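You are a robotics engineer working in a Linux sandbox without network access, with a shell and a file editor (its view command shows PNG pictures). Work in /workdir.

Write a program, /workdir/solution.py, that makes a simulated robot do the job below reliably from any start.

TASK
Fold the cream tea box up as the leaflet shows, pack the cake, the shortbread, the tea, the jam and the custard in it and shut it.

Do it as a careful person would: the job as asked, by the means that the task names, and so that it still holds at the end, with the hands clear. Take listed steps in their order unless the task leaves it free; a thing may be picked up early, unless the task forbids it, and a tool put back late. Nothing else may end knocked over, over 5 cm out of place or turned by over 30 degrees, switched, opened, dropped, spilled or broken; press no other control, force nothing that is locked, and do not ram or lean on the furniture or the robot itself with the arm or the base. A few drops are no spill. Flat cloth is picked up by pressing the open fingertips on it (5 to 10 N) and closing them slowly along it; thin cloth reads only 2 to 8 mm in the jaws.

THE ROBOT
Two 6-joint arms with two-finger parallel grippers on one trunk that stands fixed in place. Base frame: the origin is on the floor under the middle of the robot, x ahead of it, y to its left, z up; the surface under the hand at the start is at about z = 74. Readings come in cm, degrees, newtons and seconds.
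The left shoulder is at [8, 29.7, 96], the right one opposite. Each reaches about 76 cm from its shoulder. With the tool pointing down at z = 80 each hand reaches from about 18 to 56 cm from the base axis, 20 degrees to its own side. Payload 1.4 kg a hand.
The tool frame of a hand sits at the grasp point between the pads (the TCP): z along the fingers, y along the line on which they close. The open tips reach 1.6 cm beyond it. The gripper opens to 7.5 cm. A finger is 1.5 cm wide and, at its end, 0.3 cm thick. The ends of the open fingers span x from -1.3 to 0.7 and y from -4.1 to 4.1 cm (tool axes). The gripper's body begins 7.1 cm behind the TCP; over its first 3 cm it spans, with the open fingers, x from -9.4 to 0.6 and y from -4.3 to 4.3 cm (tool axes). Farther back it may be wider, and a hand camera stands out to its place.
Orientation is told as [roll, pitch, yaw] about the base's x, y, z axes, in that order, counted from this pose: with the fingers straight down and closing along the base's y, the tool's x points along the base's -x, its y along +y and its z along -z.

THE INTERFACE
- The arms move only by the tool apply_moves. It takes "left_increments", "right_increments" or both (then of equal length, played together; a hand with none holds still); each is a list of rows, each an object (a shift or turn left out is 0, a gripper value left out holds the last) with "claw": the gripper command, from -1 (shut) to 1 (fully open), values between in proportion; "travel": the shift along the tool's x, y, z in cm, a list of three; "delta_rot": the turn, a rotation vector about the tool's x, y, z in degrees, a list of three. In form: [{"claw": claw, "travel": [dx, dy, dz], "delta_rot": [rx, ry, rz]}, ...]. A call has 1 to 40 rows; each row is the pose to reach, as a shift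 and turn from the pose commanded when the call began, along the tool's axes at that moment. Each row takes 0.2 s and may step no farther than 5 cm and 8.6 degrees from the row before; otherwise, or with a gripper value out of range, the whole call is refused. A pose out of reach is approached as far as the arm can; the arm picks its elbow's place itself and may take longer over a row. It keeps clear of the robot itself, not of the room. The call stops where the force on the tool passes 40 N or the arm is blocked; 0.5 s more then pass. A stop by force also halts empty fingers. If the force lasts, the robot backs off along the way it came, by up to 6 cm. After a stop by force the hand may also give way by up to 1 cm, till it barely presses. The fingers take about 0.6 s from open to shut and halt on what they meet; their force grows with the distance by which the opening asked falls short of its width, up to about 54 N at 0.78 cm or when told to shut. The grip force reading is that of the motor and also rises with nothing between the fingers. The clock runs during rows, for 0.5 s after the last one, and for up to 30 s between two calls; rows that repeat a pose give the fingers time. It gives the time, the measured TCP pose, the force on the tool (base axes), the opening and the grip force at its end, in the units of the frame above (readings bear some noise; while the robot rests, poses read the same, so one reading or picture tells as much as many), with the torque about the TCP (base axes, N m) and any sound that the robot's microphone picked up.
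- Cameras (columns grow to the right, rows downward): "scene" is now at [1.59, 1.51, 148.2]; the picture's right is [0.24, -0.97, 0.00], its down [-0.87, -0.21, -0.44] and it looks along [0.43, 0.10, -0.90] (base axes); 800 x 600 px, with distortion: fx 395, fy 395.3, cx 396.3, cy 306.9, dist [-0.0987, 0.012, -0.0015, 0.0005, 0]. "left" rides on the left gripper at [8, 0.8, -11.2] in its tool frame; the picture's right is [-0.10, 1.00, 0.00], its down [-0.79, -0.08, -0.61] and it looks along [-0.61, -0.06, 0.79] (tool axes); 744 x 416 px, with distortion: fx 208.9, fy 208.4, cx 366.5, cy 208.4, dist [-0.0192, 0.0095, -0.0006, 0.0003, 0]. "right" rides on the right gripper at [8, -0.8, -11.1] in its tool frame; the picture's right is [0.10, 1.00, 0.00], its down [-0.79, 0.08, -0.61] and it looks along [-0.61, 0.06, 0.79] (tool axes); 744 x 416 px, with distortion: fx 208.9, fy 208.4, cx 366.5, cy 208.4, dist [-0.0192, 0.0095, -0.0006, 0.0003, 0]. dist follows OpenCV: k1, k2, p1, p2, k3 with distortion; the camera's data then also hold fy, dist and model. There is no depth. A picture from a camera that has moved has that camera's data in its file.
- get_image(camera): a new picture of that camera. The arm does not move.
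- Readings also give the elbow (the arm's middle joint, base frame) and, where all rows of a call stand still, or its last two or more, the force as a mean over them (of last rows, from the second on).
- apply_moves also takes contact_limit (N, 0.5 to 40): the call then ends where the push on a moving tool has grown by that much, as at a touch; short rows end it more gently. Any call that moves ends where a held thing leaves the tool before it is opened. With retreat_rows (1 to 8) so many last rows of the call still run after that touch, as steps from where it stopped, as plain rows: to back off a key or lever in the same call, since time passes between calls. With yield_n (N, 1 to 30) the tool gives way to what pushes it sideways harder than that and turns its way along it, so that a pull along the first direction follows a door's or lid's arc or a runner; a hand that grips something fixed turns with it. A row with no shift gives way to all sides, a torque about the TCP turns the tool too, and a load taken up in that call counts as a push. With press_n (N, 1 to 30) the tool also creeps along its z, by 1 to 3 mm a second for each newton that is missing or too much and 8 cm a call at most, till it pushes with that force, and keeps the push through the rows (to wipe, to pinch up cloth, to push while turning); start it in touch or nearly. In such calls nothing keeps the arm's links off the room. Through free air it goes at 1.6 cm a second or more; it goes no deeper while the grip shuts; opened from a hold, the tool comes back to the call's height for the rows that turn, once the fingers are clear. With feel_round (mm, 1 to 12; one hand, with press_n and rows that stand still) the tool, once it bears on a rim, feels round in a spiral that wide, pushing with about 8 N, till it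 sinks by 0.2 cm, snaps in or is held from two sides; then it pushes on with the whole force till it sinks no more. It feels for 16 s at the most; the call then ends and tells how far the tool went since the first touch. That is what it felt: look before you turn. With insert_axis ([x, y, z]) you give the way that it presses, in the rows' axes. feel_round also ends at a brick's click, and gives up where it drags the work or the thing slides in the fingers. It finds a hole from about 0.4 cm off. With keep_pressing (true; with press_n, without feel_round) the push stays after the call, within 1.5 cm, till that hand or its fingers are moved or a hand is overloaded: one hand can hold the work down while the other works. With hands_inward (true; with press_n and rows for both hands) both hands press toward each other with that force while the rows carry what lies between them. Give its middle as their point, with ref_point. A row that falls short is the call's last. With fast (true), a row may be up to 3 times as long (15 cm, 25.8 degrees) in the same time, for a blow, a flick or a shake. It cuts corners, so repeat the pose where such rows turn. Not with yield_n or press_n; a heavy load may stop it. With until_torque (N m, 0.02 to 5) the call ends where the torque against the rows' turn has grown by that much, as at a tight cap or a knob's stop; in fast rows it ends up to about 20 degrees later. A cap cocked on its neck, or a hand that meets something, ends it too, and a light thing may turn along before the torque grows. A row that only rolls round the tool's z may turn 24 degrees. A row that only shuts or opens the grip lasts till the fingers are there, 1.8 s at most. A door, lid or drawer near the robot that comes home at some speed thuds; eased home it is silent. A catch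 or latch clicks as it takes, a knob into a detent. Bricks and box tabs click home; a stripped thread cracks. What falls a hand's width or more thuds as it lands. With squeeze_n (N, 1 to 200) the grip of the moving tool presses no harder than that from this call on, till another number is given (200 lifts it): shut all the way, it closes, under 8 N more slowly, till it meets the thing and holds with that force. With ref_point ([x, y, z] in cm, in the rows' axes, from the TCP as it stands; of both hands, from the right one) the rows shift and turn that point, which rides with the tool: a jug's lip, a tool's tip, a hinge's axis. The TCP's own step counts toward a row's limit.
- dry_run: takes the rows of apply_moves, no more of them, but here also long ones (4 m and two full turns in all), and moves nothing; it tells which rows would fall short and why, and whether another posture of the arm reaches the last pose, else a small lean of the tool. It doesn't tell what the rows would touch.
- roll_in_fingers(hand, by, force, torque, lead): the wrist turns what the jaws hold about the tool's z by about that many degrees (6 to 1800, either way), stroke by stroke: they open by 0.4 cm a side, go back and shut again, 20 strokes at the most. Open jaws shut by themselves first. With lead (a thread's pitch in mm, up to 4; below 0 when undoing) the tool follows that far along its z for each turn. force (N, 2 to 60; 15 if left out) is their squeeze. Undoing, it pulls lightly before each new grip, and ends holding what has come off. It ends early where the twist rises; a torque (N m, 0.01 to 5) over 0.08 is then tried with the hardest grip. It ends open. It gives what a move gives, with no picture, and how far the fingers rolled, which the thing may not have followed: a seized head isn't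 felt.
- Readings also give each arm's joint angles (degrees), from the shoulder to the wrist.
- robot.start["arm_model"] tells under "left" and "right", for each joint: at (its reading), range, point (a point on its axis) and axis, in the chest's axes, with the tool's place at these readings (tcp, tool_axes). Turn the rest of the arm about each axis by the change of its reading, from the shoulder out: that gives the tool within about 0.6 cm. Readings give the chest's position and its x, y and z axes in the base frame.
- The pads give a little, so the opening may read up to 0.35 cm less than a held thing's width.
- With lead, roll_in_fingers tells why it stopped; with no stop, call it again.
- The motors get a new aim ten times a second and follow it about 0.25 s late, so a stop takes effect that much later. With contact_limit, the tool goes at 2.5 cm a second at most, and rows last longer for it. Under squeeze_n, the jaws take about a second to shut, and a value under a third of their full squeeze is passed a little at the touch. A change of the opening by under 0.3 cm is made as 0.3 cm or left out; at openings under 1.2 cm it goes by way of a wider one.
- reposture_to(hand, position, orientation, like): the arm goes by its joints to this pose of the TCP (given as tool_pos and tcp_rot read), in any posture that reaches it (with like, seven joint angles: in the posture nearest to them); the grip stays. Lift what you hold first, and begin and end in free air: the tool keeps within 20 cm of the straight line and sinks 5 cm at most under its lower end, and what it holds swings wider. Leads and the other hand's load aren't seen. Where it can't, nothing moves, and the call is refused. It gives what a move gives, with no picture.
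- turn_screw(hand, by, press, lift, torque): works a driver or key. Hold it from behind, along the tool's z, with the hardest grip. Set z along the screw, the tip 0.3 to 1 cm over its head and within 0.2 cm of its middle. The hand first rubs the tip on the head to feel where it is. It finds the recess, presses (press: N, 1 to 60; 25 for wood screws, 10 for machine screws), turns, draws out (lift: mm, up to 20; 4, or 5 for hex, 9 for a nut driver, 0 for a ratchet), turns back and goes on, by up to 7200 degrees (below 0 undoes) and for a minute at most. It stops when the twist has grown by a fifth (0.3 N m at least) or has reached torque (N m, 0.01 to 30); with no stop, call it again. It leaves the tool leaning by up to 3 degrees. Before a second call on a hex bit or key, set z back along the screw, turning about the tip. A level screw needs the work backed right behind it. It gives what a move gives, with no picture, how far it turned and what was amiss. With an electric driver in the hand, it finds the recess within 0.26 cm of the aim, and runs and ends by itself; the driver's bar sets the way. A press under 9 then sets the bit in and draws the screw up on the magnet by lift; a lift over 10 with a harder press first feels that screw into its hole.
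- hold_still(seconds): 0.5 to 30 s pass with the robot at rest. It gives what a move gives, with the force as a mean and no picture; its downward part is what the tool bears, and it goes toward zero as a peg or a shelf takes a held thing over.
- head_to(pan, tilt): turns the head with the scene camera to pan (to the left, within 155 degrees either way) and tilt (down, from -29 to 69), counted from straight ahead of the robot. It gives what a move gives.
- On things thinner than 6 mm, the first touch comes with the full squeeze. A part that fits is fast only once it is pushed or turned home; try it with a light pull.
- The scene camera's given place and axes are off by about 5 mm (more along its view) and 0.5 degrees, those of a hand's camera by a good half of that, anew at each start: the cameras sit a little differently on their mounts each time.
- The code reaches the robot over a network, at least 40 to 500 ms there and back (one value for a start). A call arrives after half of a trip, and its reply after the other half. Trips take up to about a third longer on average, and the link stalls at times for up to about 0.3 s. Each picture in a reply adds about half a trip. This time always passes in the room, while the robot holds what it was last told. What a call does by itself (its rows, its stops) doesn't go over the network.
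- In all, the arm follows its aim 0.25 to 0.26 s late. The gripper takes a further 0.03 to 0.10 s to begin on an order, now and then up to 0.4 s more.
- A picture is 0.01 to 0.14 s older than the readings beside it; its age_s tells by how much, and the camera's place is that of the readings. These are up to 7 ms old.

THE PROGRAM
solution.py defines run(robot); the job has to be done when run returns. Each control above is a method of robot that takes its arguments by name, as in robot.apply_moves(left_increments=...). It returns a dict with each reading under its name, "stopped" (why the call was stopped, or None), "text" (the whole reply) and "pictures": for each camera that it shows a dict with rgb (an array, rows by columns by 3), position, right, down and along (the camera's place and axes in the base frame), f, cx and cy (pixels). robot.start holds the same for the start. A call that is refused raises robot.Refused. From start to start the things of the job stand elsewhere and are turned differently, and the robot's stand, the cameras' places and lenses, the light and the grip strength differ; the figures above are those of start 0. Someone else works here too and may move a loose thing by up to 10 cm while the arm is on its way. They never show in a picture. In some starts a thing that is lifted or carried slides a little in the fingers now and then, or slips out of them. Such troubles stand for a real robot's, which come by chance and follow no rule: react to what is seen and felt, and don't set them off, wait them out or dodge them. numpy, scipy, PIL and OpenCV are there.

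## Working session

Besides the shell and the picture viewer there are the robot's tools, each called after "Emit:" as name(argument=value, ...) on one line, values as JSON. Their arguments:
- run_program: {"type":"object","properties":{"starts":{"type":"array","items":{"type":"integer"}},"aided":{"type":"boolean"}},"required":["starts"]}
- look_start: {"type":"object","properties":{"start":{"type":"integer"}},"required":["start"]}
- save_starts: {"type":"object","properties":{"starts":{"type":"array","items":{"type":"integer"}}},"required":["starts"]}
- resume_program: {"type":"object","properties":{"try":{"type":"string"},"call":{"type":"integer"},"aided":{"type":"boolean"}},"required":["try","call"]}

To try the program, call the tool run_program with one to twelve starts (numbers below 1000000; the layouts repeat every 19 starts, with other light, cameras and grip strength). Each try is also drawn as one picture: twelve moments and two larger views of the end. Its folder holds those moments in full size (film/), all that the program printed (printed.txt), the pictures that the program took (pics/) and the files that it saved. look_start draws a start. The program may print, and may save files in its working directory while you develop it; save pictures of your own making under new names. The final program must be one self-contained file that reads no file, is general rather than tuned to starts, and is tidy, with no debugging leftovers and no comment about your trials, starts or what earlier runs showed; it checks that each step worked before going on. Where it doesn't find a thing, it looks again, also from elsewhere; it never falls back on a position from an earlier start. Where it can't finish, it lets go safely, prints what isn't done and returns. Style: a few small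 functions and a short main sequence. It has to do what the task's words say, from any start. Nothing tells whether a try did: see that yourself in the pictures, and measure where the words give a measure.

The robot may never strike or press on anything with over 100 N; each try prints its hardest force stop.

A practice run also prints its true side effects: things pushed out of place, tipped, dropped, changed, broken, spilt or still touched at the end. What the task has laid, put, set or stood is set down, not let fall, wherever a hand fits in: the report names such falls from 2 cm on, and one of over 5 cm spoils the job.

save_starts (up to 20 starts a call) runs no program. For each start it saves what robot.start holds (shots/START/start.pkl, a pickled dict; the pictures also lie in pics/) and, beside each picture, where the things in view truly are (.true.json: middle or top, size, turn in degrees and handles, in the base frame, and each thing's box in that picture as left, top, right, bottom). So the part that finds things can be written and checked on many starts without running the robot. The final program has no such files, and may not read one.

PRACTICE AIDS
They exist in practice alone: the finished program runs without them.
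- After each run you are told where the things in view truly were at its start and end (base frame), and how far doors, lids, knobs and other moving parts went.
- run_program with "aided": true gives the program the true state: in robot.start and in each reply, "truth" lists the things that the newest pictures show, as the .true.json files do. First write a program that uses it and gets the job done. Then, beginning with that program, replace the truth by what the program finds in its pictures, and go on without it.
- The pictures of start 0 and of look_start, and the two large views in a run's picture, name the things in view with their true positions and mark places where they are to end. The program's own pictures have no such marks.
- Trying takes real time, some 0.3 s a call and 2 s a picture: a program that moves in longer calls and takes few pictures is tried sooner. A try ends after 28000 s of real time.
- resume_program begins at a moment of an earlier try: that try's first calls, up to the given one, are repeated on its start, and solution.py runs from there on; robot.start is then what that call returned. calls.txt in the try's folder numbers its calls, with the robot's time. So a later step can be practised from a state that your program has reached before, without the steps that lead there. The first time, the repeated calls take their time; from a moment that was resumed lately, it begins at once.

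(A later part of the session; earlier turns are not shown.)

```bash
cd /workdir; cat src/b_see.py
```

```text
# ---------------------------------------------------------------- cameras

class Camera:
    """A picture with its camera's lens and place."""

    def __init__(self, picture):
        self.rgb = picture['rgb']
        self.smooth = cv2.GaussianBlur(self.rgb.astype(np.float32), (0, 0), 0.6) + 4
        self.lens = np.array([[picture['f'], 0, picture['cx']], [0, picture['fy'], picture['cy']], [0, 0, 1]])
        self.dist = np.array(picture['dist'], float)
        self.eye = np.array(picture['position'], float)
        self.rot = Rotation.from_matrix(np.c_[picture['right'], picture['down'], picture['along']]).as_matrix()

    def project(self, points):
        """Pixels of points; those far outside the view get -1000."""
        local = (points - self.eye) @ self.rot
        x, y = (local[..., k] / np.maximum(local[..., 2], 0.01) for k in (0, 1))
        (k1, k2, p1, p2, _), r2 = self.dist, x * x + y * y
        gain = 1 + k1 * r2 + k2 * r2 * r2
        uv = np.stack([x * gain + 2 * p1 * x * y + p2 * (r2 + 2 * x * x),
                       y * gain + 2 * p2 * x * y + p1 * (r2 + 2 * y * y)], -1)
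        uv = uv * np.diag(self.lens)[:2] + self.lens[:2, 2]
        return np.where((r2 < 1.5 * (self.lens[0, 2] ** 2 + self.lens[1, 2] ** 2) / self.lens[0, 0] ** 2)[..., None],
                        uv, -1000)

    def rays(self, uv):
        flat = cv2.undistortPoints(np.asarray(uv, float).reshape(-1, 1, 2), self.lens, self.dist)[:, 0]
        return unit(np.c_[flat, np.ones(len(flat))]) @ self.rot.T

    def sample(self, image, uv, outside=0):
        uv = uv.astype(np.float32)
        return cv2.remap(image, uv[..., 0], uv[..., 1], cv2.INTER_LINEAR, borderValue=(outside,) * 3)

    def outline(self, corners):
        """The convex hull in the picture of the part of a convex body that is in view."""
        middle = corners.mean(0)
        points = np.vstack([corners + (other - corners) * k for other in (middle, corners[::-1]) for k in (0, .25, .5)])
        uv = self.project(points)
        uv = uv[uv[:, 0] > -999]
        return cv2.convexHull(np.int32(uv)) if len(uv) > 2 else None


def window_mean(values, low, high):
    """Along axis 1, for each index, the mean of the values from low to high after it."""
    sums = np.cumsum(values, 1)
    index = np.arange(values.shape[1])
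    last = values.shape[1] - 1
    return (sums[:, np.clip(index + high, 0, last)] - sums[:, np.clip(index + low - 1, 0, last)]) / (high - low + 1)


class Edges:
    """The box's edges as one camera should see them, and where they are found in its picture."""
    OUTLINE, FOLD, LINE, CUT = range(4)
    WORTH = np.array([1, 0.25, 0.4, 1])

    def __init__(self, camera, placed, panels):
        self.camera = camera
        rots, shifts = placed[:2]
        rot = rots[BLANK.panel]
        points = np.einsum('nij,nj->ni', rot, BLANK.point) + shifts[BLANK.panel]
        tangent, normal = np.einsum('nij,nj->ni', rot, BLANK.tangent), rot[:, :, 2]
        sight, distance = unit(points - camera.eye), np.linalg.norm(points - camera.eye, axis=1)
        across = unit(np.cross(sight, tangent))
        aside = across * (3 * distance / camera.lens[0, 0] + 0.1)[:, None]
        (left, left_far), (right, right_far), (_, far) = (
            BLANK.cast(rots, shifts, camera.eye, unit(points + k * aside - camera.eye)) for k in (-1, 1, 0))
        flip = (right == BLANK.panel) & (left != BLANK.panel) | (left < 0)
        across[flip] *= -1
        inside, outside = np.where(flip, right, left), np.where(flip, left, right)
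        bend = np.abs((rots[inside, :, 2] * rots[outside, :, 2]).sum(1))
        facing = -(sight * normal).sum(1)
        cut = (np.einsum('nij,nj->ni', rot, BLANK.cut_face) * sight).sum(1) < -0.35
        self.kind = np.select([BLANK.is_line, outside < 0, cut], [self.LINE, self.OUTLINE, self.CUT], self.FOLD)
        apart = (bend < 0.85) | (np.maximum(left_far, right_far) > distance + 1.5)
        good = np.choose(self.kind, [inside >= 0, apart, (outside >= 0) & (bend > 0.97) & (facing > 0.3), apart])
        good &= (far > distance - 0.5) & (np.minimum(left_far, right_far) > distance - 2.5)
        face = np.choose(self.kind, [np.sign((across * normal).sum(1)), np.sign(facing), np.sign(facing), 0])
        points = points + normal * face[:, None] * CARD / 2
        uv = camera.project(points)
        along = camera.project(points + 0.01 * tangent) - uv
        good &= (camera.sample(camera.free, uv[None])[0] > 0.99) & (np.linalg.norm(along, axis=1) > 0.01)
        good &= panels[BLANK.panel]
        self.kind, self.panel, self.points, self.uv = self.kind[good], BLANK.panel[good], points[good], uv[good]
        self.along = along[good] * 100
        self.normal = unit(self.along[:, ::-1] * [1, -1])
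        slopes = np.stack([((camera.project(self.points + 0.01 * axis) - self.uv) * self.normal).sum(1) * 100
                           for axis in np.eye(3)], 1)
        sign = np.sign((slopes * across[good]).sum(1))[:, None]
        self.normal, self.slopes = self.normal * sign, slopes * sign
        self.scale = np.linalg.norm(np.cross(self.slopes, normal[good]), axis=1)
        self.apart = (self.uv - self.uv[:, None]) @ [1, 1j] / (self.normal @ [1, 1j])[:, None]

    def scores(self, reach):
        """Offsets across each edge in pixels, and how well the picture shows that edge there."""
        offsets = np.arange(-reach - 7, reach + 7.1, 0.5)
        uv = self.uv[:, None] + offsets[None, :, None] * self.normal[:, None]
        colour = sum(self.camera.sample(self.camera.smooth, uv + k * self.along[:, None], 1)
                     for k in (-0.2, 0, 0.2)) / 3
        free = self.camera.sample(self.camera.free, uv)
        light, tint = colour[..., 2], np.log(colour[..., 0] / colour[..., 2])
        before, after = window_mean(light, -4, -1), window_mean(light, 1, 4)
        step = (before - after) / np.maximum(window_mean(light, -8, 8), 5)
        wood = window_mean(tint, 2, 6) - window_mean(tint, -6, -2)
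        outline = step * np.clip(wood / 0.2, 0.15, 1) / 0.25
        valleys = []
        for half in (2, 4):
            core = np.maximum(window_mean(light, -half // 2, half // 2), 5)
            sides = np.stack([window_mean(light, -3 * half, -2 * half), window_mean(light, 2 * half, 3 * half)])
            valleys.append((0.7 * sides.min(0) + 0.3 * sides.max(0)) / core - 1)
        line = np.where(self.scale[:, None] > 9, valleys[1], valleys[0])
        brown = window_mean(tint, -2, 2) - np.maximum(window_mean(tint, -12, -8), window_mean(tint, 8, 12))
        cut = line * np.clip(brown / 0.1, 0, 1) / 0.15
        score = np.choose(self.kind[:, None], [outline, np.abs(step) / 0.08, line / 0.03, np.maximum(cut, np.abs(step) / 0.2)])
        score[window_mean(free, -6, 6) < 0.99] = 0
        return offsets[14:-14], score[:, 14:-14]

    def search(self, reach):
        """For each edge its offset in pixels and the trust in that. Inner edges keep away from the outline."""
        offsets, score = self.scores(int(reach.max()) + 1)
        peak = (score >= np.roll(score, 1, 1)) & (score >= np.roll(score, -1, 1))
        rival = (np.abs(self.apart.imag) < 0.5 * np.linalg.norm(self.along, axis=1)[:, None]) & (self.kind == self.OUTLINE)
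        halfway = 0.5 * self.apart.real * rival * (self.kind != self.OUTLINE)[:, None]
        low, high = (np.minimum(reach, np.where(k * halfway > 0.5, k * halfway, 99).min(1)) for k in (-1, 1))
        peak &= (-low[:, None] <= offsets) & (offsets <= high[:, None])
        merit = peak * np.minimum(score, 3 + 0.05 * score) * np.exp(-(offsets / reach[:, None]) ** 2)
        rows, best = np.arange(len(score)), np.clip(merit.argmax(1), 1, len(offsets) - 2)
        low, mid, high = (score[rows, best + k] for k in (-1, 0, 1))
        found = offsets[best] + 0.25 * np.clip((high - low) / np.maximum(2 * mid - low - high, 1e-6), -1, 1)
        trust = np.clip(mid - 0.6, 0, 1) * peak[rows, best] * self.WORTH[self.kind]
        return found, trust * ((self.WORTH[self.kind] == 1) | (reach < 12))


# ---------------------------------------------------------------- what is known of the scene

ALL_PANELS = np.ones(len(BLANK.NAMES), bool)
WOOD_COLOUR = (-0.1, -0.18, -1), (0.12, 0.25, 1)
MISS, WOOD = 0.4, 1


class Belief:
    """A Kalman filter over the box's place, its creases, the cameras' mounts and the joints' errors."""
    POSE, ANGLES, HEAD = slice(0, 3), slice(3, 17), slice(17, 23)
    MOUNT = {'left': slice(23, 29), 'right': slice(29, 35)}
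    OFFSET = {'left': slice(35, 41), 'right': slice(41, 47)}
    PLAY = {'left': slice(47, 53), 'right': slice(53, 59)}
    PLAY_SPREAD = np.radians([0.15, 0.15, 0.2, 0.4, 0.4, 0.4])

    def __init__(self, start):
        self.chains = {side: Chain(start, side) for side in ('left', 'right')}
        self.x = np.zeros(59)
        spread = np.r_[20, 20, 1, [0.003] * 14, 0.5, 0.5, 0.8, [0.009] * 3, [0.3, 0.3, 0.5, .005, .005, .005] * 2,
                       np.radians([1.2, 1.2, 1.5, 2.5, 2.5, 2] * 2), self.PLAY_SPREAD, self.PLAY_SPREAD]
        self.cov = np.diag(spread ** 2)
        self.readings, self.joints, self.loose = start, {}, np.ones(14)
        self.note(start)

    def note(self, reply):
        """Takes in new readings. What was known of a joint's play fades as that joint turns."""
        self.readings = reply
        for side in self.chains:
            q = np.radians(reply[side + '_joint angles'])[Chain.JOINTS]
            keep = np.exp(-np.linalg.norm(q - self.joints.get(side, q)) / 0.6)
            part, self.joints[side] = self.PLAY[side], q
            self.x[part] *= keep
            self.cov[part] *= keep
            self.cov[:, part] *= keep
            self.cov[part, part] += np.diag(self.PLAY_SPREAD ** 2 * (1 - keep ** 2))

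    def loosen(self, index, spread):
        index = np.arange(len(self.x))[index]
        self.cov[index, index] += np.square(spread)

    def relocate(self, pose):
        self.x[self.POSE], self.cov[self.POSE], self.cov[:, self.POSE] = pose, 0, 0
        self.loosen(self.POSE, [1.2, 1.2, 0.04])

    def joint_error(self, side):
        return self.x[self.OFFSET[side]] + self.x[self.PLAY[side]]

    def arm(self, side):
        return self.chains[side].forward(self.joints[side] + self.joint_error(side))

    def placed(self):
        return BLANK.place(self.x[self.POSE], self.x[self.ANGLES])

    def box(self):
        """The box frame's origin and axes."""
        return np.array([self.x[0], self.x[1], TABLE]), turn(Z_AXIS * self.x[2])

    def angle(self, name):
        return np.degrees(self.x[2 + BLANK.NAMES.index(name)])

    def expect(self, name, degrees, spread):
        k = 2 + BLANK.NAMES.index(name)
        self.x[k], self.cov[k], self.cov[:, k] = np.radians(degrees), 0, 0
        self.cov[k, k] = np.radians(spread) ** 2

    def lock(self, names):
        """Takes in that some creases are held at a right angle for good."""
        for name in names:
            self.expect(name, 90, 0.3)
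            self.loose[BLANK.NAMES.index(name) - 1] = 0

    def view(self, name, picture):
        """The camera of a picture, put where it is believed to be, with a mask of what the arms leave free."""
        camera = Camera(picture)
        camera.name, camera.told = name, (camera.eye, camera.rot)
        if name != 'scene':
            tcp, tool = np.array(self.readings[name + '_tool_pos']), tool_axes(self.readings[name + '_tcp_rot'])
            camera.told = tool.T @ (camera.eye - tcp), tool.T @ camera.rot
        self.seat(camera)
        covered = np.zeros(camera.rgb.shape[:2], np.uint8)
        for side in self.chains:
            tcp, tool, joints, _ = self.arm(side)
            parts = [part @ tool.T + tcp for part in hand_shape(self.readings[side + '_opening'])]
            if side == name:
                parts.pop()
            else:
                ball = 4.6 * unit(block(*[(-1, 1)] * 3))
                ball = np.vstack([ball, 4.6 * np.eye(3), -4.6 * np.eye(3)]) * 1.2
                parts += [np.vstack([joints[a] + ball, joints[b] + ball]) for a, b in ((1, 2), (2, 3), (3, 4), (4, 5))]
            for hull in map(camera.outline, parts):
                if hull is not None:
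                    cv2.fillConvexPoly(covered, hull, 1)
        camera.free = 1 - cv2.dilate(covered, np.ones((5, 5), np.uint8)).astype(np.float32)
        return camera

    def seat(self, camera):
        eye, rot = camera.told
        mount = self.x[self.HEAD if camera.name == 'scene' else self.MOUNT[camera.name]]
        camera.eye, camera.rot = eye + rot @ mount[:3], rot @ turn(mount[3:])
        if camera.name != 'scene':
            tcp, tool = self.arm(camera.name)[:2]
            camera.eye, camera.rot = tcp + tool @ camera.eye, tool @ camera.rot

    def camera_jacobian(self, camera, points, slopes):
        """How fixed points' places in the picture (along the slopes) change with the state."""
        jac = np.zeros((len(points), len(self.x)))
        mount = self.HEAD if camera.name == 'scene' else self.MOUNT[camera.name]
        jac[:, mount] = -np.c_[slopes @ camera.rot, np.cross(points - camera.eye, slopes) @ camera.rot]
        if camera.name != 'scene':
            _, _, joints, axes = self.arm(camera.name)
            about = -(np.cross(points[:, None] - joints, slopes[:, None]) * axes).sum(2)
            jac[:, self.OFFSET[camera.name]] = jac[:, self.PLAY[camera.name]] = about
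        return jac

    def edge_jacobian(self, edges, placed):
        jac = self.camera_jacobian(edges.camera, edges.points, edges.slopes)
        about = (np.cross(edges.points[:, None] - placed[2], edges.slopes[:, None]) * placed[3]).sum(2)
        jac[:, :2], jac[:, 2:17] = edges.slopes[:, :2], about * BLANK.moved_by[edges.panel]
        return jac

    def fit(self, cameras, panels=ALL_PANELS):
        """Fits the state to pictures of some panels. Returns the share of their outline that was found."""
        prior, information, cov = self.x.copy(), np.linalg.inv(self.cov), self.cov
        for shrink in (1, 0.8, 0.5, 0.3, 0.15, 0.07, 0):
            placed, rows = self.placed(), []
            for camera in cameras:
                self.seat(camera)
                edges = Edges(camera, placed, panels)
                if len(edges.kind):
                    jac = self.edge_jacobian(edges, placed)
                    reach = 3 + shrink * np.minimum(2.5 * np.sqrt(((jac @ self.cov) * jac).sum(1)), 40)
                    rows.append((jac, reach, *edges.search(reach), edges.kind))
            if not rows:
                return 0
            jac, reach, found, trust, kind = (np.concatenate(part) for part in zip(*rows))
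            step = np.zeros(len(prior))
            for width in (2, 1, 0.5, 0.3, 0.2, 0.2):
                weight = trust / (1 + ((found - jac @ step) / (width * reach + 0.3)) ** 2) ** 2 / 1.2 ** 2
                cov = np.linalg.inv(information + jac.T @ (jac * weight[:, None]))
                step = cov @ (jac.T @ (weight * found) - information @ (self.x - prior))
            self.x += step
        self.cov = (cov + cov.T) / 2
        for camera in cameras:
            self.seat(camera)
        hit = (trust > 0.3) & (np.abs(found - jac @ step) < 1.5)
        return hit[kind == Edges.OUTLINE].mean() if (kind == Edges.OUTLINE).any() else 0

    def agreement(self, camera, wood):
        """How far a picture bears out the box's edges, less the card that is expected on rays which meet bare wood."""
        placed = self.placed()
        edges, covered = Edges(camera, placed, ALL_PANELS), BLANK.cast(*placed[:2], camera.eye, wood)[0] >= 0
        if not len(edges.kind):
            return 0
        scale = np.linalg.norm(edges.slopes, axis=1)
        reach, apart = 1.5 + 0.3 * scale, edges.apart
        crowd = ((np.abs(apart.real) < reach[:, None]) * np.maximum(1 - np.abs(apart.imag) / scale[:, None], 0)).sum(1)
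        found, trust = edges.search(reach)
        return ((trust * np.exp(-(found / reach) ** 2) - MISS * Edges.WORTH[edges.kind]) / crowd).sum() - WOOD * covered.sum()

    def bare_wood(self, camera):
        """Rays, about 1 cm apart, on which a picture shows the table round the box."""
        points = self.box()[0] + block(np.arange(-22., 28), np.arange(-40., 26), [0])
        uv, rays = camera.project(points)[None], unit(points - camera.eye)
        tint = np.log(camera.smooth[..., 0] / camera.smooth[..., 2])
        tint, free = (camera.sample(cv2.erode(image, np.ones((5, 5))), uv)[0] for image in (tint, camera.free))
        card = (free > 0.99) & (BLANK.cast(*self.placed()[:2], camera.eye, rays)[0] >= 0)
        return rays[(free > 0.99) & (tint > (np.percentile(tint[card], 35) + 0.45 if card.any() else np.inf))]

    def scan(self, cameras, names, guesses):
        """Fits the state to pictures, given only that some creases' angles are near one of many guesses."""
        if not names:
            return self.fit(cameras)
        creases = [BLANK.NAMES.index(name) for name in names]
        moved, cov = BLANK.moved_by[:, creases].any(1), self.cov.copy()
        self.fit(cameras, ~moved)
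        self.cov, merits, views = cov, [], [(camera, self.bare_wood(camera)) for camera in cameras]
        for guess in guesses:
            self.x[np.add(creases, 2)] = np.radians(guess)
            merits.append(sum(self.agreement(*view) for view in views))
        self.merits = merits
        for name, degrees in zip(names, np.atleast_1d(guesses[np.argmax(merits)])):
            self.expect(name, degrees, 3)
        return self.fit(cameras)

    def bears_out(self, cameras, names, guesses):
        """Fits the state to pictures, the head's first, seeking the box anew if it fits badly. False if that fails too."""
        before = self.x.copy(), self.cov.copy()
        fits = [(0.35, *before)]
        for anew in (False, True):
            self.x, self.cov = (part.copy() for part in before)
            if anew:
                self.seat(cameras[0])
                self.relocate(find_blank(cameras[0], self.x[self.ANGLES])[0])
            fits.append((self.scan(cameras, names, guesses) - 0.05 * anew, self.x, self.cov))
            if fits[-1][0] > 0.75:
                break
        self.share, self.x, self.cov = max(fits, key=lambda fit: fit[0])
        return self.share > 0.35

    def measure(self, jac, miss, noise):
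        """Takes in a measurement that is off its forecast by `miss`, unless that is past belief."""
        trust = np.linalg.inv(jac @ self.cov @ jac.T + noise ** 2 * np.eye(len(miss)))
        if miss @ trust @ miss < 12:
            gain = self.cov @ jac.T @ trust
            self.x += gain @ miss
            self.cov = self.cov - gain @ jac @ self.cov

    def fit_fingertips(self, camera):
        """Fits a hand camera's mount to where it sees its own open fingertips against the card."""
        tcp, tool = self.arm(camera.name)[:2]
        for sign in (1, -1):
            self.seat(camera)
            point = tcp + tool @ (FINGERTIP_MARK * [1, sign, 1])
            uv = camera.project(point)
            seen = fingertip_pixel(camera, uv)
            if seen is None:
                continue
            slopes = np.stack([camera.project(point + 0.01 * axis) - uv for axis in np.eye(3)], 1) * 100
            jac = self.camera_jacobian(camera, np.array([point, point]), slopes)
            jac[:, self.OFFSET[camera.name]] = jac[:, self.PLAY[camera.name]] = 0
            self.measure(jac, seen - uv, 0.8)

    def fit_touch(self, side, height):
        """Takes in that the shut fingertips are at a height."""
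        tcp, tool, joints, axes = self.arm(side)
        tip, jac = tcp + tool @ TIP, np.zeros((1, len(self.x)))
        jac[0, self.OFFSET[side]] = jac[0, self.PLAY[side]] = np.cross(axes, tip - joints)[:, 2]
        self.measure(jac, np.array([height - tip[2]]), 0.12)


FINGERTIP_MARK = np.array([0.45, 3.93, 1.35])


def fingertip_pixel(camera, near):
    """The middle of the last 20 square pixels of a dark fingertip, if it stands against an even, light ground."""
    u, v = np.round(near).astype(int)
    patch = camera.smooth[v - 18:v + 19, u - 20:u + 21, 1]
    dark, ground = np.percentile(patch, 3), np.median(patch[:20])
    if np.percentile(patch[:6], 5) < max(2 * dark, 0.8 * ground):
        return None
    cover = np.clip(((ground - patch) / (ground - dark) - 0.3) / 0.4, 0, 1)
    blobs = cv2.connectedComponents((cover > 0).astype(np.uint8))[1]
    cover *= blobs == blobs[-1, patch[-1].argmin()]
    area = cover.sum(1)
    cover *= np.clip((20 - np.cumsum(area) + area) / np.maximum(area, 1e-6), 0, 1)[:, None]
    rows, columns = np.mgrid[v - 18:v + 19, u - 20:u + 21]
    return np.array([(cover * columns).sum(), (cover * rows).sum()]) / cover.sum()


def table_grid(cell, height):
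    """Points over the table: rows run along the base's x from 0, columns along its y from -70."""
    x, y = np.mgrid[0:90:cell, -70:70:cell]
    return np.stack([x, y, np.full(x.shape, TABLE + height)], -1)


def table_map(camera, image, cell, height=CARD):
    """A picture redrawn from above."""
    return camera.sample(image, camera.project(table_grid(cell, height)))


def find_blank(camera, angles):
    """The place and turn of the blank, folded to some angles, and how well it matches there (up to 1)."""
    cell = 0.5
    colour, free = table_map(camera, camera.smooth, cell) + 1, table_map(camera, camera.free, cell)
    tint, light = np.log(colour[..., 0] / colour[..., 2]), np.log(colour[..., 2])
    brown = np.percentile(tint[free > 0.5], 88)
    dark = np.median(light[(tint > brown - 0.15) & (free > 0.5)])
    wood, card = tint > brown - 0.3, (tint < brown - 0.4) & (light > dark + 0.6)
    evidence = np.pad((card * 1.0 - wood) * free, 72).astype(np.float32)
    offsets, best = np.arange(-72, 73) * cell, (0, None)
    rays = unit(block(offsets + 37, offsets - 10, [TABLE + CARD]) - camera.eye)
    for degrees in range(-180, 180, 4):
        placed = BLANK.place((37, -10, np.radians(degrees)), angles)
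        shape = (BLANK.cast(*placed[:2], camera.eye, rays)[0] >= 0).astype(np.uint8).reshape(145, 145)
        rim, core = (op(shape, np.ones((7, 7), np.uint8)) for op in (cv2.dilate, cv2.erode))
        pattern = (2.0 * shape - rim - 0.8 * core).astype(np.float32)
        match = cv2.matchTemplate(evidence, pattern, cv2.TM_CCORR) / np.abs(pattern).sum()
        row, column = np.unravel_index(match.argmax(), match.shape)
        if match.max() > best[0]:
            best = match.max(), np.array([row * cell, column * cell - 70, np.radians(degrees)])
    return best[::-1]


# ---------------------------------------------------------------- the treats

class Treat(NamedTuple):
    """A treat's size, its place in the box, and the bounds of its colour as `against_wood` tells it."""
    name: str
    size: tuple
    berth: tuple
    low: tuple
    high: tuple

    def is_round(self):
        return self.size[0] == self.size[1]

    def rim(self):
        """Points round the footprint and their outward normals, as complex numbers."""
        if self.is_round():
            normals = np.exp(2j * np.pi * np.arange(28) / 28)
            return normals * self.size[0] / 2, normals
        normals, shares = np.repeat([1, 1j, -1, -1j], 7), np.tile(np.linspace(-0.8, 0.8, 7), 4)
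        square = normals * (1 + 1j * shares) / 2
        return square.real * self.size[0] + 1j * square.imag * self.size[1], normals


TREATS = [Treat('cake', (7.0, 4.0, 2.4), (3.7, -3.3), (0.05, -0.22, -2), (2, 2, 0.6)),
          Treat('shortbread', (6.6, 3.6, 2.0), (-4.0, -3.3), (-0.45, 0.2, -0.7), (0.03, 4, 3)),
          Treat('tea', (4.2, 5.0, 1.8), (-5.4, 2.5), (-4, -0.6, -1.5), (-0.58, 2, 3)),
          Treat('jam', (3.8, 3.8, 2.0), (-0.65, 2.7), (-0.06, -4, -3), (3, -0.33, 1)),
          Treat('custard', (4.6, 4.6, 2.4), (4.35, 2.5), (-0.55, -0.8, -0.35), (-0.1, -0.15, 3))]


def against_wood(camera):
    """Each pixel's log(red / green), log(green / blue) and log(green), less those of the table's wood."""
    red, green, blue = np.moveaxis(np.log(camera.smooth), -1, 0)
    colour, tint = np.stack([red - green, green - blue, green], -1), red - blue
    brown = np.percentile(tint[camera.free > 0.5], 88)
    return colour - np.median(colour[(np.abs(tint - brown) < 0.15) & (camera.free > 0.5)], 0)


def likeness(camera, low, high):
    """For each pixel, from 0 to 1, whether its colour lies within bounds."""
    colour = against_wood(camera)
    return np.clip(np.minimum(colour - low, high - colour).min(-1) / 0.06 + 0.5, 0, 1).astype(np.float32)


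def outline_match(camera, image, treat, poses, width):
    """For each pose, how much more of a treat's colour lies just inside its outline than just outside."""
    points, normals = (part * np.exp(1j * poses[:, 2:]) for part in treat.rim())
    points = points + poses[:, :1] + 1j * poses[:, 1:2]
    height = TABLE + treat.size[2] * (((points - complex(*camera.eye[:2])) / normals).real > 0)
    inside, outside = (camera.project(np.stack([p.real, p.imag, height], -1))
                       for p in (points - width * normals, points + width * normals))
    seen = camera.sample(camera.free, inside) * camera.sample(camera.free, outside)
    return ((camera.sample(image, inside) - camera.sample(image, outside)) * seen).mean(1)


def fit_treat(camera, image, treat, place):
    """How well a treat matches near a place (up to 1), and its place and turn there."""
    pose, steps = np.r_[place, np.pi / 2], np.linspace(-1, 1, 11)
    for reach, swing in ((2.4, 1.5), (0.6, 0.25), (0.2, 0.08)):
        poses = pose + block(steps * reach, steps * reach, [0] if treat.is_round() else steps * swing)
        pose = poses[sum(outline_match(camera, image, treat, poses, width) for width in (0.15, 0.5, 0.8)).argmax()]
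    return outline_match(camera, image, treat, pose[None], 0.7)[0], pose


def find_treat(camera, treat):
    """A treat's place and turn, or None if the picture doesn't show it clearly."""
    cell, image = 0.5, likeness(camera, treat.low, treat.high)
    plan, places = table_map(camera, image * camera.free, cell, treat.size[2]), table_grid(cell, 0)[..., :2]
    plan = cv2.morphologyEx(plan, cv2.MORPH_CLOSE, np.ones((3, 3)))
    inner, middle, outer = (cv2.blur(plan, (k, k)) * k * k for k in (7, 17, 23))
    blobs, fits = inner / 49 - (outer - middle) / 120 - (places[..., 0] < 14), []
    for _ in range(3):
        place = places[np.unravel_index(blobs.argmax(), blobs.shape)]
        fits.append(fit_treat(camera, image, treat, place))
        blobs[np.linalg.norm(places - place, axis=-1) < 4] = -9
    match, pose = max(fits, key=lambda fit: fit[0])
    return pose if match > 0.62 else None
```

```bash
cd /workdir; python3 s.py 72 | cut -c1-230
```

```text
== 072_start0 end 78 t119 real 140 cpu 9 [34.6 -9.9 27
 #5 set the custard aside c31: 
      !! 32 pick+4 left hand out of reach: row 8 (row 8: the arm would meet the robot's body; short by 1.2 cm and 0.0 degrees)
     >> Stopped while trying to set the custard aside: out of reach
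      !! 41 pick+4 left hand out of reach: row 8 (row 8: the arm would meet the robot's body; short by 1.6 cm and 0.0 degrees)
      !! 50 pick+4 left hand out of reach: row 8 (row 8: the arm would meet the robot's body; short by 0.5 cm and 0.0 degrees)
      !! 59 pick+4 left hand out of reach: row 8 (row 8: the arm would meet the robot's body; short by 0.8 cm and 0.0 degrees)
      !! 68 pick+4 left hand out of reach: row 8 (row 8: the arm would meet the robot's body; short by 1.7 cm and 1.0 degrees)
     >> Gave up: could not set the custard aside. Not done: get ready, fold tray, crease lid, pack, shut
== 072_start1 end 235 t382 real 438 cpu 18 [35.8 -11.8
 #5 set the tea aside c25: 
      !! 26 pick+4 left hand out of reach: row 14 (row 14: the arm would meet the robot's body; short by 0.6 cm and 0.0 degrees)
     >> Stopped while trying to set the tea aside: out of reach
      !! 33 pick+4 left hand out of reach: row 14 (row 14: the arm would meet the robot's body; short by 0.4 cm and 0.0 degrees)
 #6 slide the box into place c122: [35.9 -12. 1.] | [35.9 -12. 1.]
 #14 lift the front edge c175: top:3/0 | top:3/1 | top:4/2 | top:4/1 | top:4/2
     >> Gave up: could not lift the front edge. Not done: fold tray, crease lid, pack, shut
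== 072_start2 end 847 t1672 real 2068 cpu 87 [35.8 0.9
 #6 slide the box into place c102: [37.1 -13.1 -1.] | [36.2 -11.4 0.] | [36.2 -11.4 0.]
 #14 lift the front edge c168: top:3/1 | top:4/1 | top:5/1 | top:6/7
 #16 fold the left side c217: LS:7?/7 LFE:0/1 LBE:0/-2 | LS:20?/17 LFE:0/1 LBE:0/-1 | LS:96?/99 LFE:-41/-44 LBE:-41/-41
 #18 fold the right side c273: RS:5/6 RFE:1/1 RBE:0?/-1 | RS:20/21 RFE:1/1 RBE:0?/-0 | RS:89/89 RFE:-14/-15 RBE:-14?/-15
 #24 lock the front wall c404: front:50/51 top:27/21 inner:9/14 | front:90/90 top:79/84 inner:100/56 | front:90/90 top:80/91 inner:99/90
      !! 445 release_front+6 stopped in row 2 (left hand): the force on the tool passed its limit at 40 N
     >> Stopped while trying to lock the front wall: stopped in row 2 (left hand): the force on the tool passed its limit at 40 N (the readings are from af
 #27 slide the box into place c480: [38.6 -2.8 -1.] | [38.9 -1.5 -1.]
 #30 fold the right wing c546: RW:8/11 | RW:9/11 | RW:21/24 | RW:102/99
 #31 slide the box into place c619: [35.8 -0.1 2.] | [36.3 -1.2 0.]
 #32 fold the left wing c647: LW:3?/5 | LW:18?/16 | LW:98/101
 #43 shut the lid c807: back:88/87 lid:90/90 RBE:89/97
     >> The box is folded, packed and shut.
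== 072_start3 end 734 t1355 real 1816 cpu 84 [36.4 -0.
 #6 slide the box into place c107: [36.7 -12.3 2.] | [36.7 -12.3 2.]
 #14 lift the front edge c159: top:3/1 | top:4/2 | top:5/3 | top:6/3 | top:6/4
 #24 lock the front wall c378: front:50/50 top:29/20 inner:2/13 | front:90/89 top:81/83 inner:99/55 | front:90/89 top:81/83 inner:98/56 | front:90/90 top:82/90 inner:97/90
      !! 414 release_front+6 stopped in row 2 (left hand): the force on the tool passed its limit at 40 N
     >> Stopped while trying to lock the front wall: stopped in row 2 (left hand): the force on the tool passed its limit at 40 N (the readings are from af
 #30 fold the right wing c528: RW:0/1 | RW:6/7 | RW:22/24 | RW:98/95
 #32 fold the left wing c611: LW:4?/7 | LW:18?/17 | LW:54?/57 | LW:57?/60 | LW:58?/61 | LW:60?/63 | LW:60?/63 | LW:61?/64
     >> Gave up: could not fold the left wing. Not done: crease lid, pack, shut
== 072_start4 end 222 t391 real 477 cpu 13 [34.6 -11.7
 #6 slide the box into place c64: [34.9 -11.7 -8.] | [35. -11.7 -8.] | [35. -11.7 -8.] | [35. -11.7 -7.] | [35. -11.7 -7.] | [35.1 -11.7 -7.] | [35.1 -11.7 -7.] | [34.6 -11.7 -7.]
     >> Gave up: could not slide the box into place. Not done: get ready, fold tray, crease lid, pack, shut
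== 072_start5 end 743 t1347 real 1741 cpu 125 [35.9 1.
 #6 slide the box into place c86: [37.9 -11. -9.] | [36.6 -10.2 -2.] | [36.5 -10.2 -2.]
 #16 fold the left side c177: LS:0?/-0 LFE:0?/0 LBE:0/-1 | LS:9?/8 LFE:0/0 LBE:0/-2 | LS:20?/16 LFE:0/0 LBE:0/-1 | LS:95?/98 LFE:-37/-31 LBE:-37/-35
      !! 184 pry+11 stopped in row 5 (right hand): the force on the tool passed its limit at 40 N
     >> Stopped while trying to fold the left side: stopped in row 5 (right hand): the force on the tool passed its limit at 40 N (the readings are from af
 #24 lock the front wall c360: front:50/51 top:31/17 inner:2/9 | front:52/51 top:56/62 inner:51/44 | front:90/90 top:80/91 inner:99/90
     >> Stopped while rolling the front wall over: the two walls are not together between the fingers
 #27 slide the box into place c452: [38.5 -1.7 0.] | [38.7 -0.3 1.]
 #43 shut the lid c708: back:88/87 lid:90/91 RBE:90?/98
     >> The box is folded, packed and shut.
== 072_start7 end 193 t359 real 438 cpu 16 [38. -10.7 
 #6 slide the box into place c83: [38.1 -10.8 0.] | [38.1 -10.8 0.]
 #14 lift the front edge c133: top:3/2 | top:4/2 | top:4/2 | top:4/2 | top:5/3
     >> Gave up: could not lift the front edge. Not done: fold tray, crease lid, pack, shut
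== 072_start10 end 750 t1361 real 1662 cpu 76 [37. 1.4 
 #6 slide the box into place c131: [37.8 -12.1 1.] | [37.8 -12.1 1.]
 #14 lift the front edge c185: top:4/2 | top:5/4
 #16 fold the left side c214: LS:0?/-0 LFE:0?/0 LBE:0/-1 | LS:24?/21 LFE:0/1 LBE:0/-1 | LS:91?/94 LFE:-23/-30 LBE:-24/-24
      !! 222 pry+11 stopped in row 5 (right hand): the force on the tool passed its limit at 40 N
     >> Stopped while trying to fold the left side: stopped in row 5 (right hand): the force on the tool passed its limit at 40 N (the readings are from af
 #24 lock the front wall c390: front:50/52 top:30/19 inner:3/12 | front:90/89 top:80/84 inner:99/56 | front:90/90 top:81/90 inner:98/90
 #43 shut the lid c704: back:87/87 lid:90/90 RBE:90/97 | back:88/87 lid:95/95 RBE:90/97
     >> The box is folded, packed and shut.
```

```bash
cd /workdir; ls runs/072_start2 | grep -v -e '^shot' -e '^look' -e '^mark' | head; ls runs/072_start2/film | head -20
```

```text
calls.txt
film
film.png
moves.log
pics
printed.txt
solution.py
steps.log
00_0s.png
01_84s.png
02_196s.png
03_430s.png
04_589s.png
05_775s.png
06_963s.png
07_1073s.png
08_1206s.png
09_1371s.png
10_1455s.png
11_1672s.png
```

```bash
cd /workdir; awk '$1>=64 && $1<=110 || /look|!!/' runs/072_start4/moves.log | cut -c1-200 | sed -n 1,70p
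```

```text
66 hold+7 l aim [-3.8 11. 1.5] tips [-3.5 11.2 1.5] F [-2. 1. 2.] w 0.0 41.3 |
67 hold+7 l aim [-3.8 11. 1.5] tips [-3.8 11.2 1.4] F [-7. -0. 2.] w 0.0 40.8 |
68 hold+7 l aim [-3.8 11. 0.3] tips [-3.8 11.3 -0.4] F [-1. 1. 12.] w 0.0 40.9 |
70 hold+7 r aim [5. -10. 1.5] tips [5.3 -9.7 1.6] F [1. 3. -2.] w 0.0 36.1 |
71 hold+7 r aim [5. -10. 1.5] tips [5.2 -9.8 1.6] F [-1. -0. -3.] w 0.0 36.3 |
72 hold+7 r aim [5. -10. 1.5] tips [5.5 -9.6 1.7] F [-1. -1. 0.] w 0.0 36.6 |
73 hold+7 r aim [5. -10. 1.5] tips [4.7 -10.3 1.4] F [1. -0. 0.] w 0.0 36.6 |
74 hold+7 r aim [5. -10. 0.3] tips [4.6 -10.4 0.1] F [-0. -3. 16.] w 0.0 36.0 |
83 drag_box+29 l aim [-4.2 11.8 9.] tips [-3.6 11.4 9.1] F [-0. -0. -3.] w 0.0 41.4 | [34.9 -11.7 -8.]
84 drag_box+29 r aim [4.6 -11.5 9.] tips [5.1 -11.2 9.] F [-0. 0. -1.] w 0.0 36.3 |
 look 87 0.89 [34.9 -11.7 -8.] err [0.5 0.5 0.9]
89 hold+7 l aim [-1.8 11. 1.5] tips [-1.3 11. 1.6] F [-2. 2. 1.] w 0.0 41.0 |
90 hold+7 l aim [-1.8 11. 1.5] tips [-1.4 10.9 1.6] F [2. -1. -0.] w 0.0 40.5 |
91 hold+7 l aim [-1.8 11. 1.5] tips [-2. 11.2 1.3] F [3. -1. -2.] w 0.0 40.8 |
92 hold+7 l aim [-1.8 11. 1.5] tips [-1.7 11. 1.6] F [-1. 1. -2.] w 0.0 40.8 |
93 hold+7 l aim [-1.8 11. 0.3] tips [-2.2 11.3 -0.2] F [-0. 0. 12.] w 0.0 41.1 |
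95 hold+7 r aim [0.8 -10. 1.5] tips [1.1 -10. 1.3] F [-2. 0. -0.] w 0.0 36.6 |
96 hold+7 r aim [0.8 -10. 1.5] tips [1.3 -10. 1.5] F [-0. -0. -3.] w 0.0 36.1 |
97 hold+7 r aim [0.8 -10. 1.5] tips [1.1 -10. 1.7] F [3. 0. -2.] w 0.0 36.7 |
98 hold+7 r aim [0.8 -10. 1.5] tips [0.7 -10.1 1.7] F [1. 0. 2.] w 0.0 36.6 |
99 hold+7 r aim [0.8 -10. 0.3] tips [0.4 -10.2 0.1] F [0. -1. 12.] w 0.0 36.0 |
103 drag_box+29 l aim [-2.7 11.1 9.] tips [-1.9 11.3 8.9] F [0. 1. -2.] w 0.0 40.5 |
104 drag_box+29 r aim [0.8 -10. 9.] tips [1.4 -9.9 9.3] F [0. 1. -2.] w 0.0 35.9 |
 look 107 0.89 [35. -11.7 -8.] err [0.5 0.5 1.2]
109 hold+7 l aim [-1.8 11. 1.5] tips [-1.1 11.1 1.6] F [-5. 3. 2.] w 0.0 40.5 |
110 hold+7 l aim [-1.8 11. 1.5] tips [-1.2 10.8 1.7] F [-1. 1. 2.] w 0.0 41.1 |
 look 126 0.89 [35. -11.7 -8.] err [0.5 0.5 1.4]
 look 144 0.90 [35. -11.7 -7.] err [0.5 0.5 0.6]
 look 162 0.89 [35. -11.7 -7.] err [0.6 0.5 0.7]
 look 178 0.90 [35.1 -11.7 -7.] err [0.5 0.5 0.9]
 look 197 0.91 [35.1 -11.7 -7.] err [0.5 0.5 1.1]
 look 220 0.86 [34.6 -11.7 -7.] err [0.5 0.5 0.8]
```

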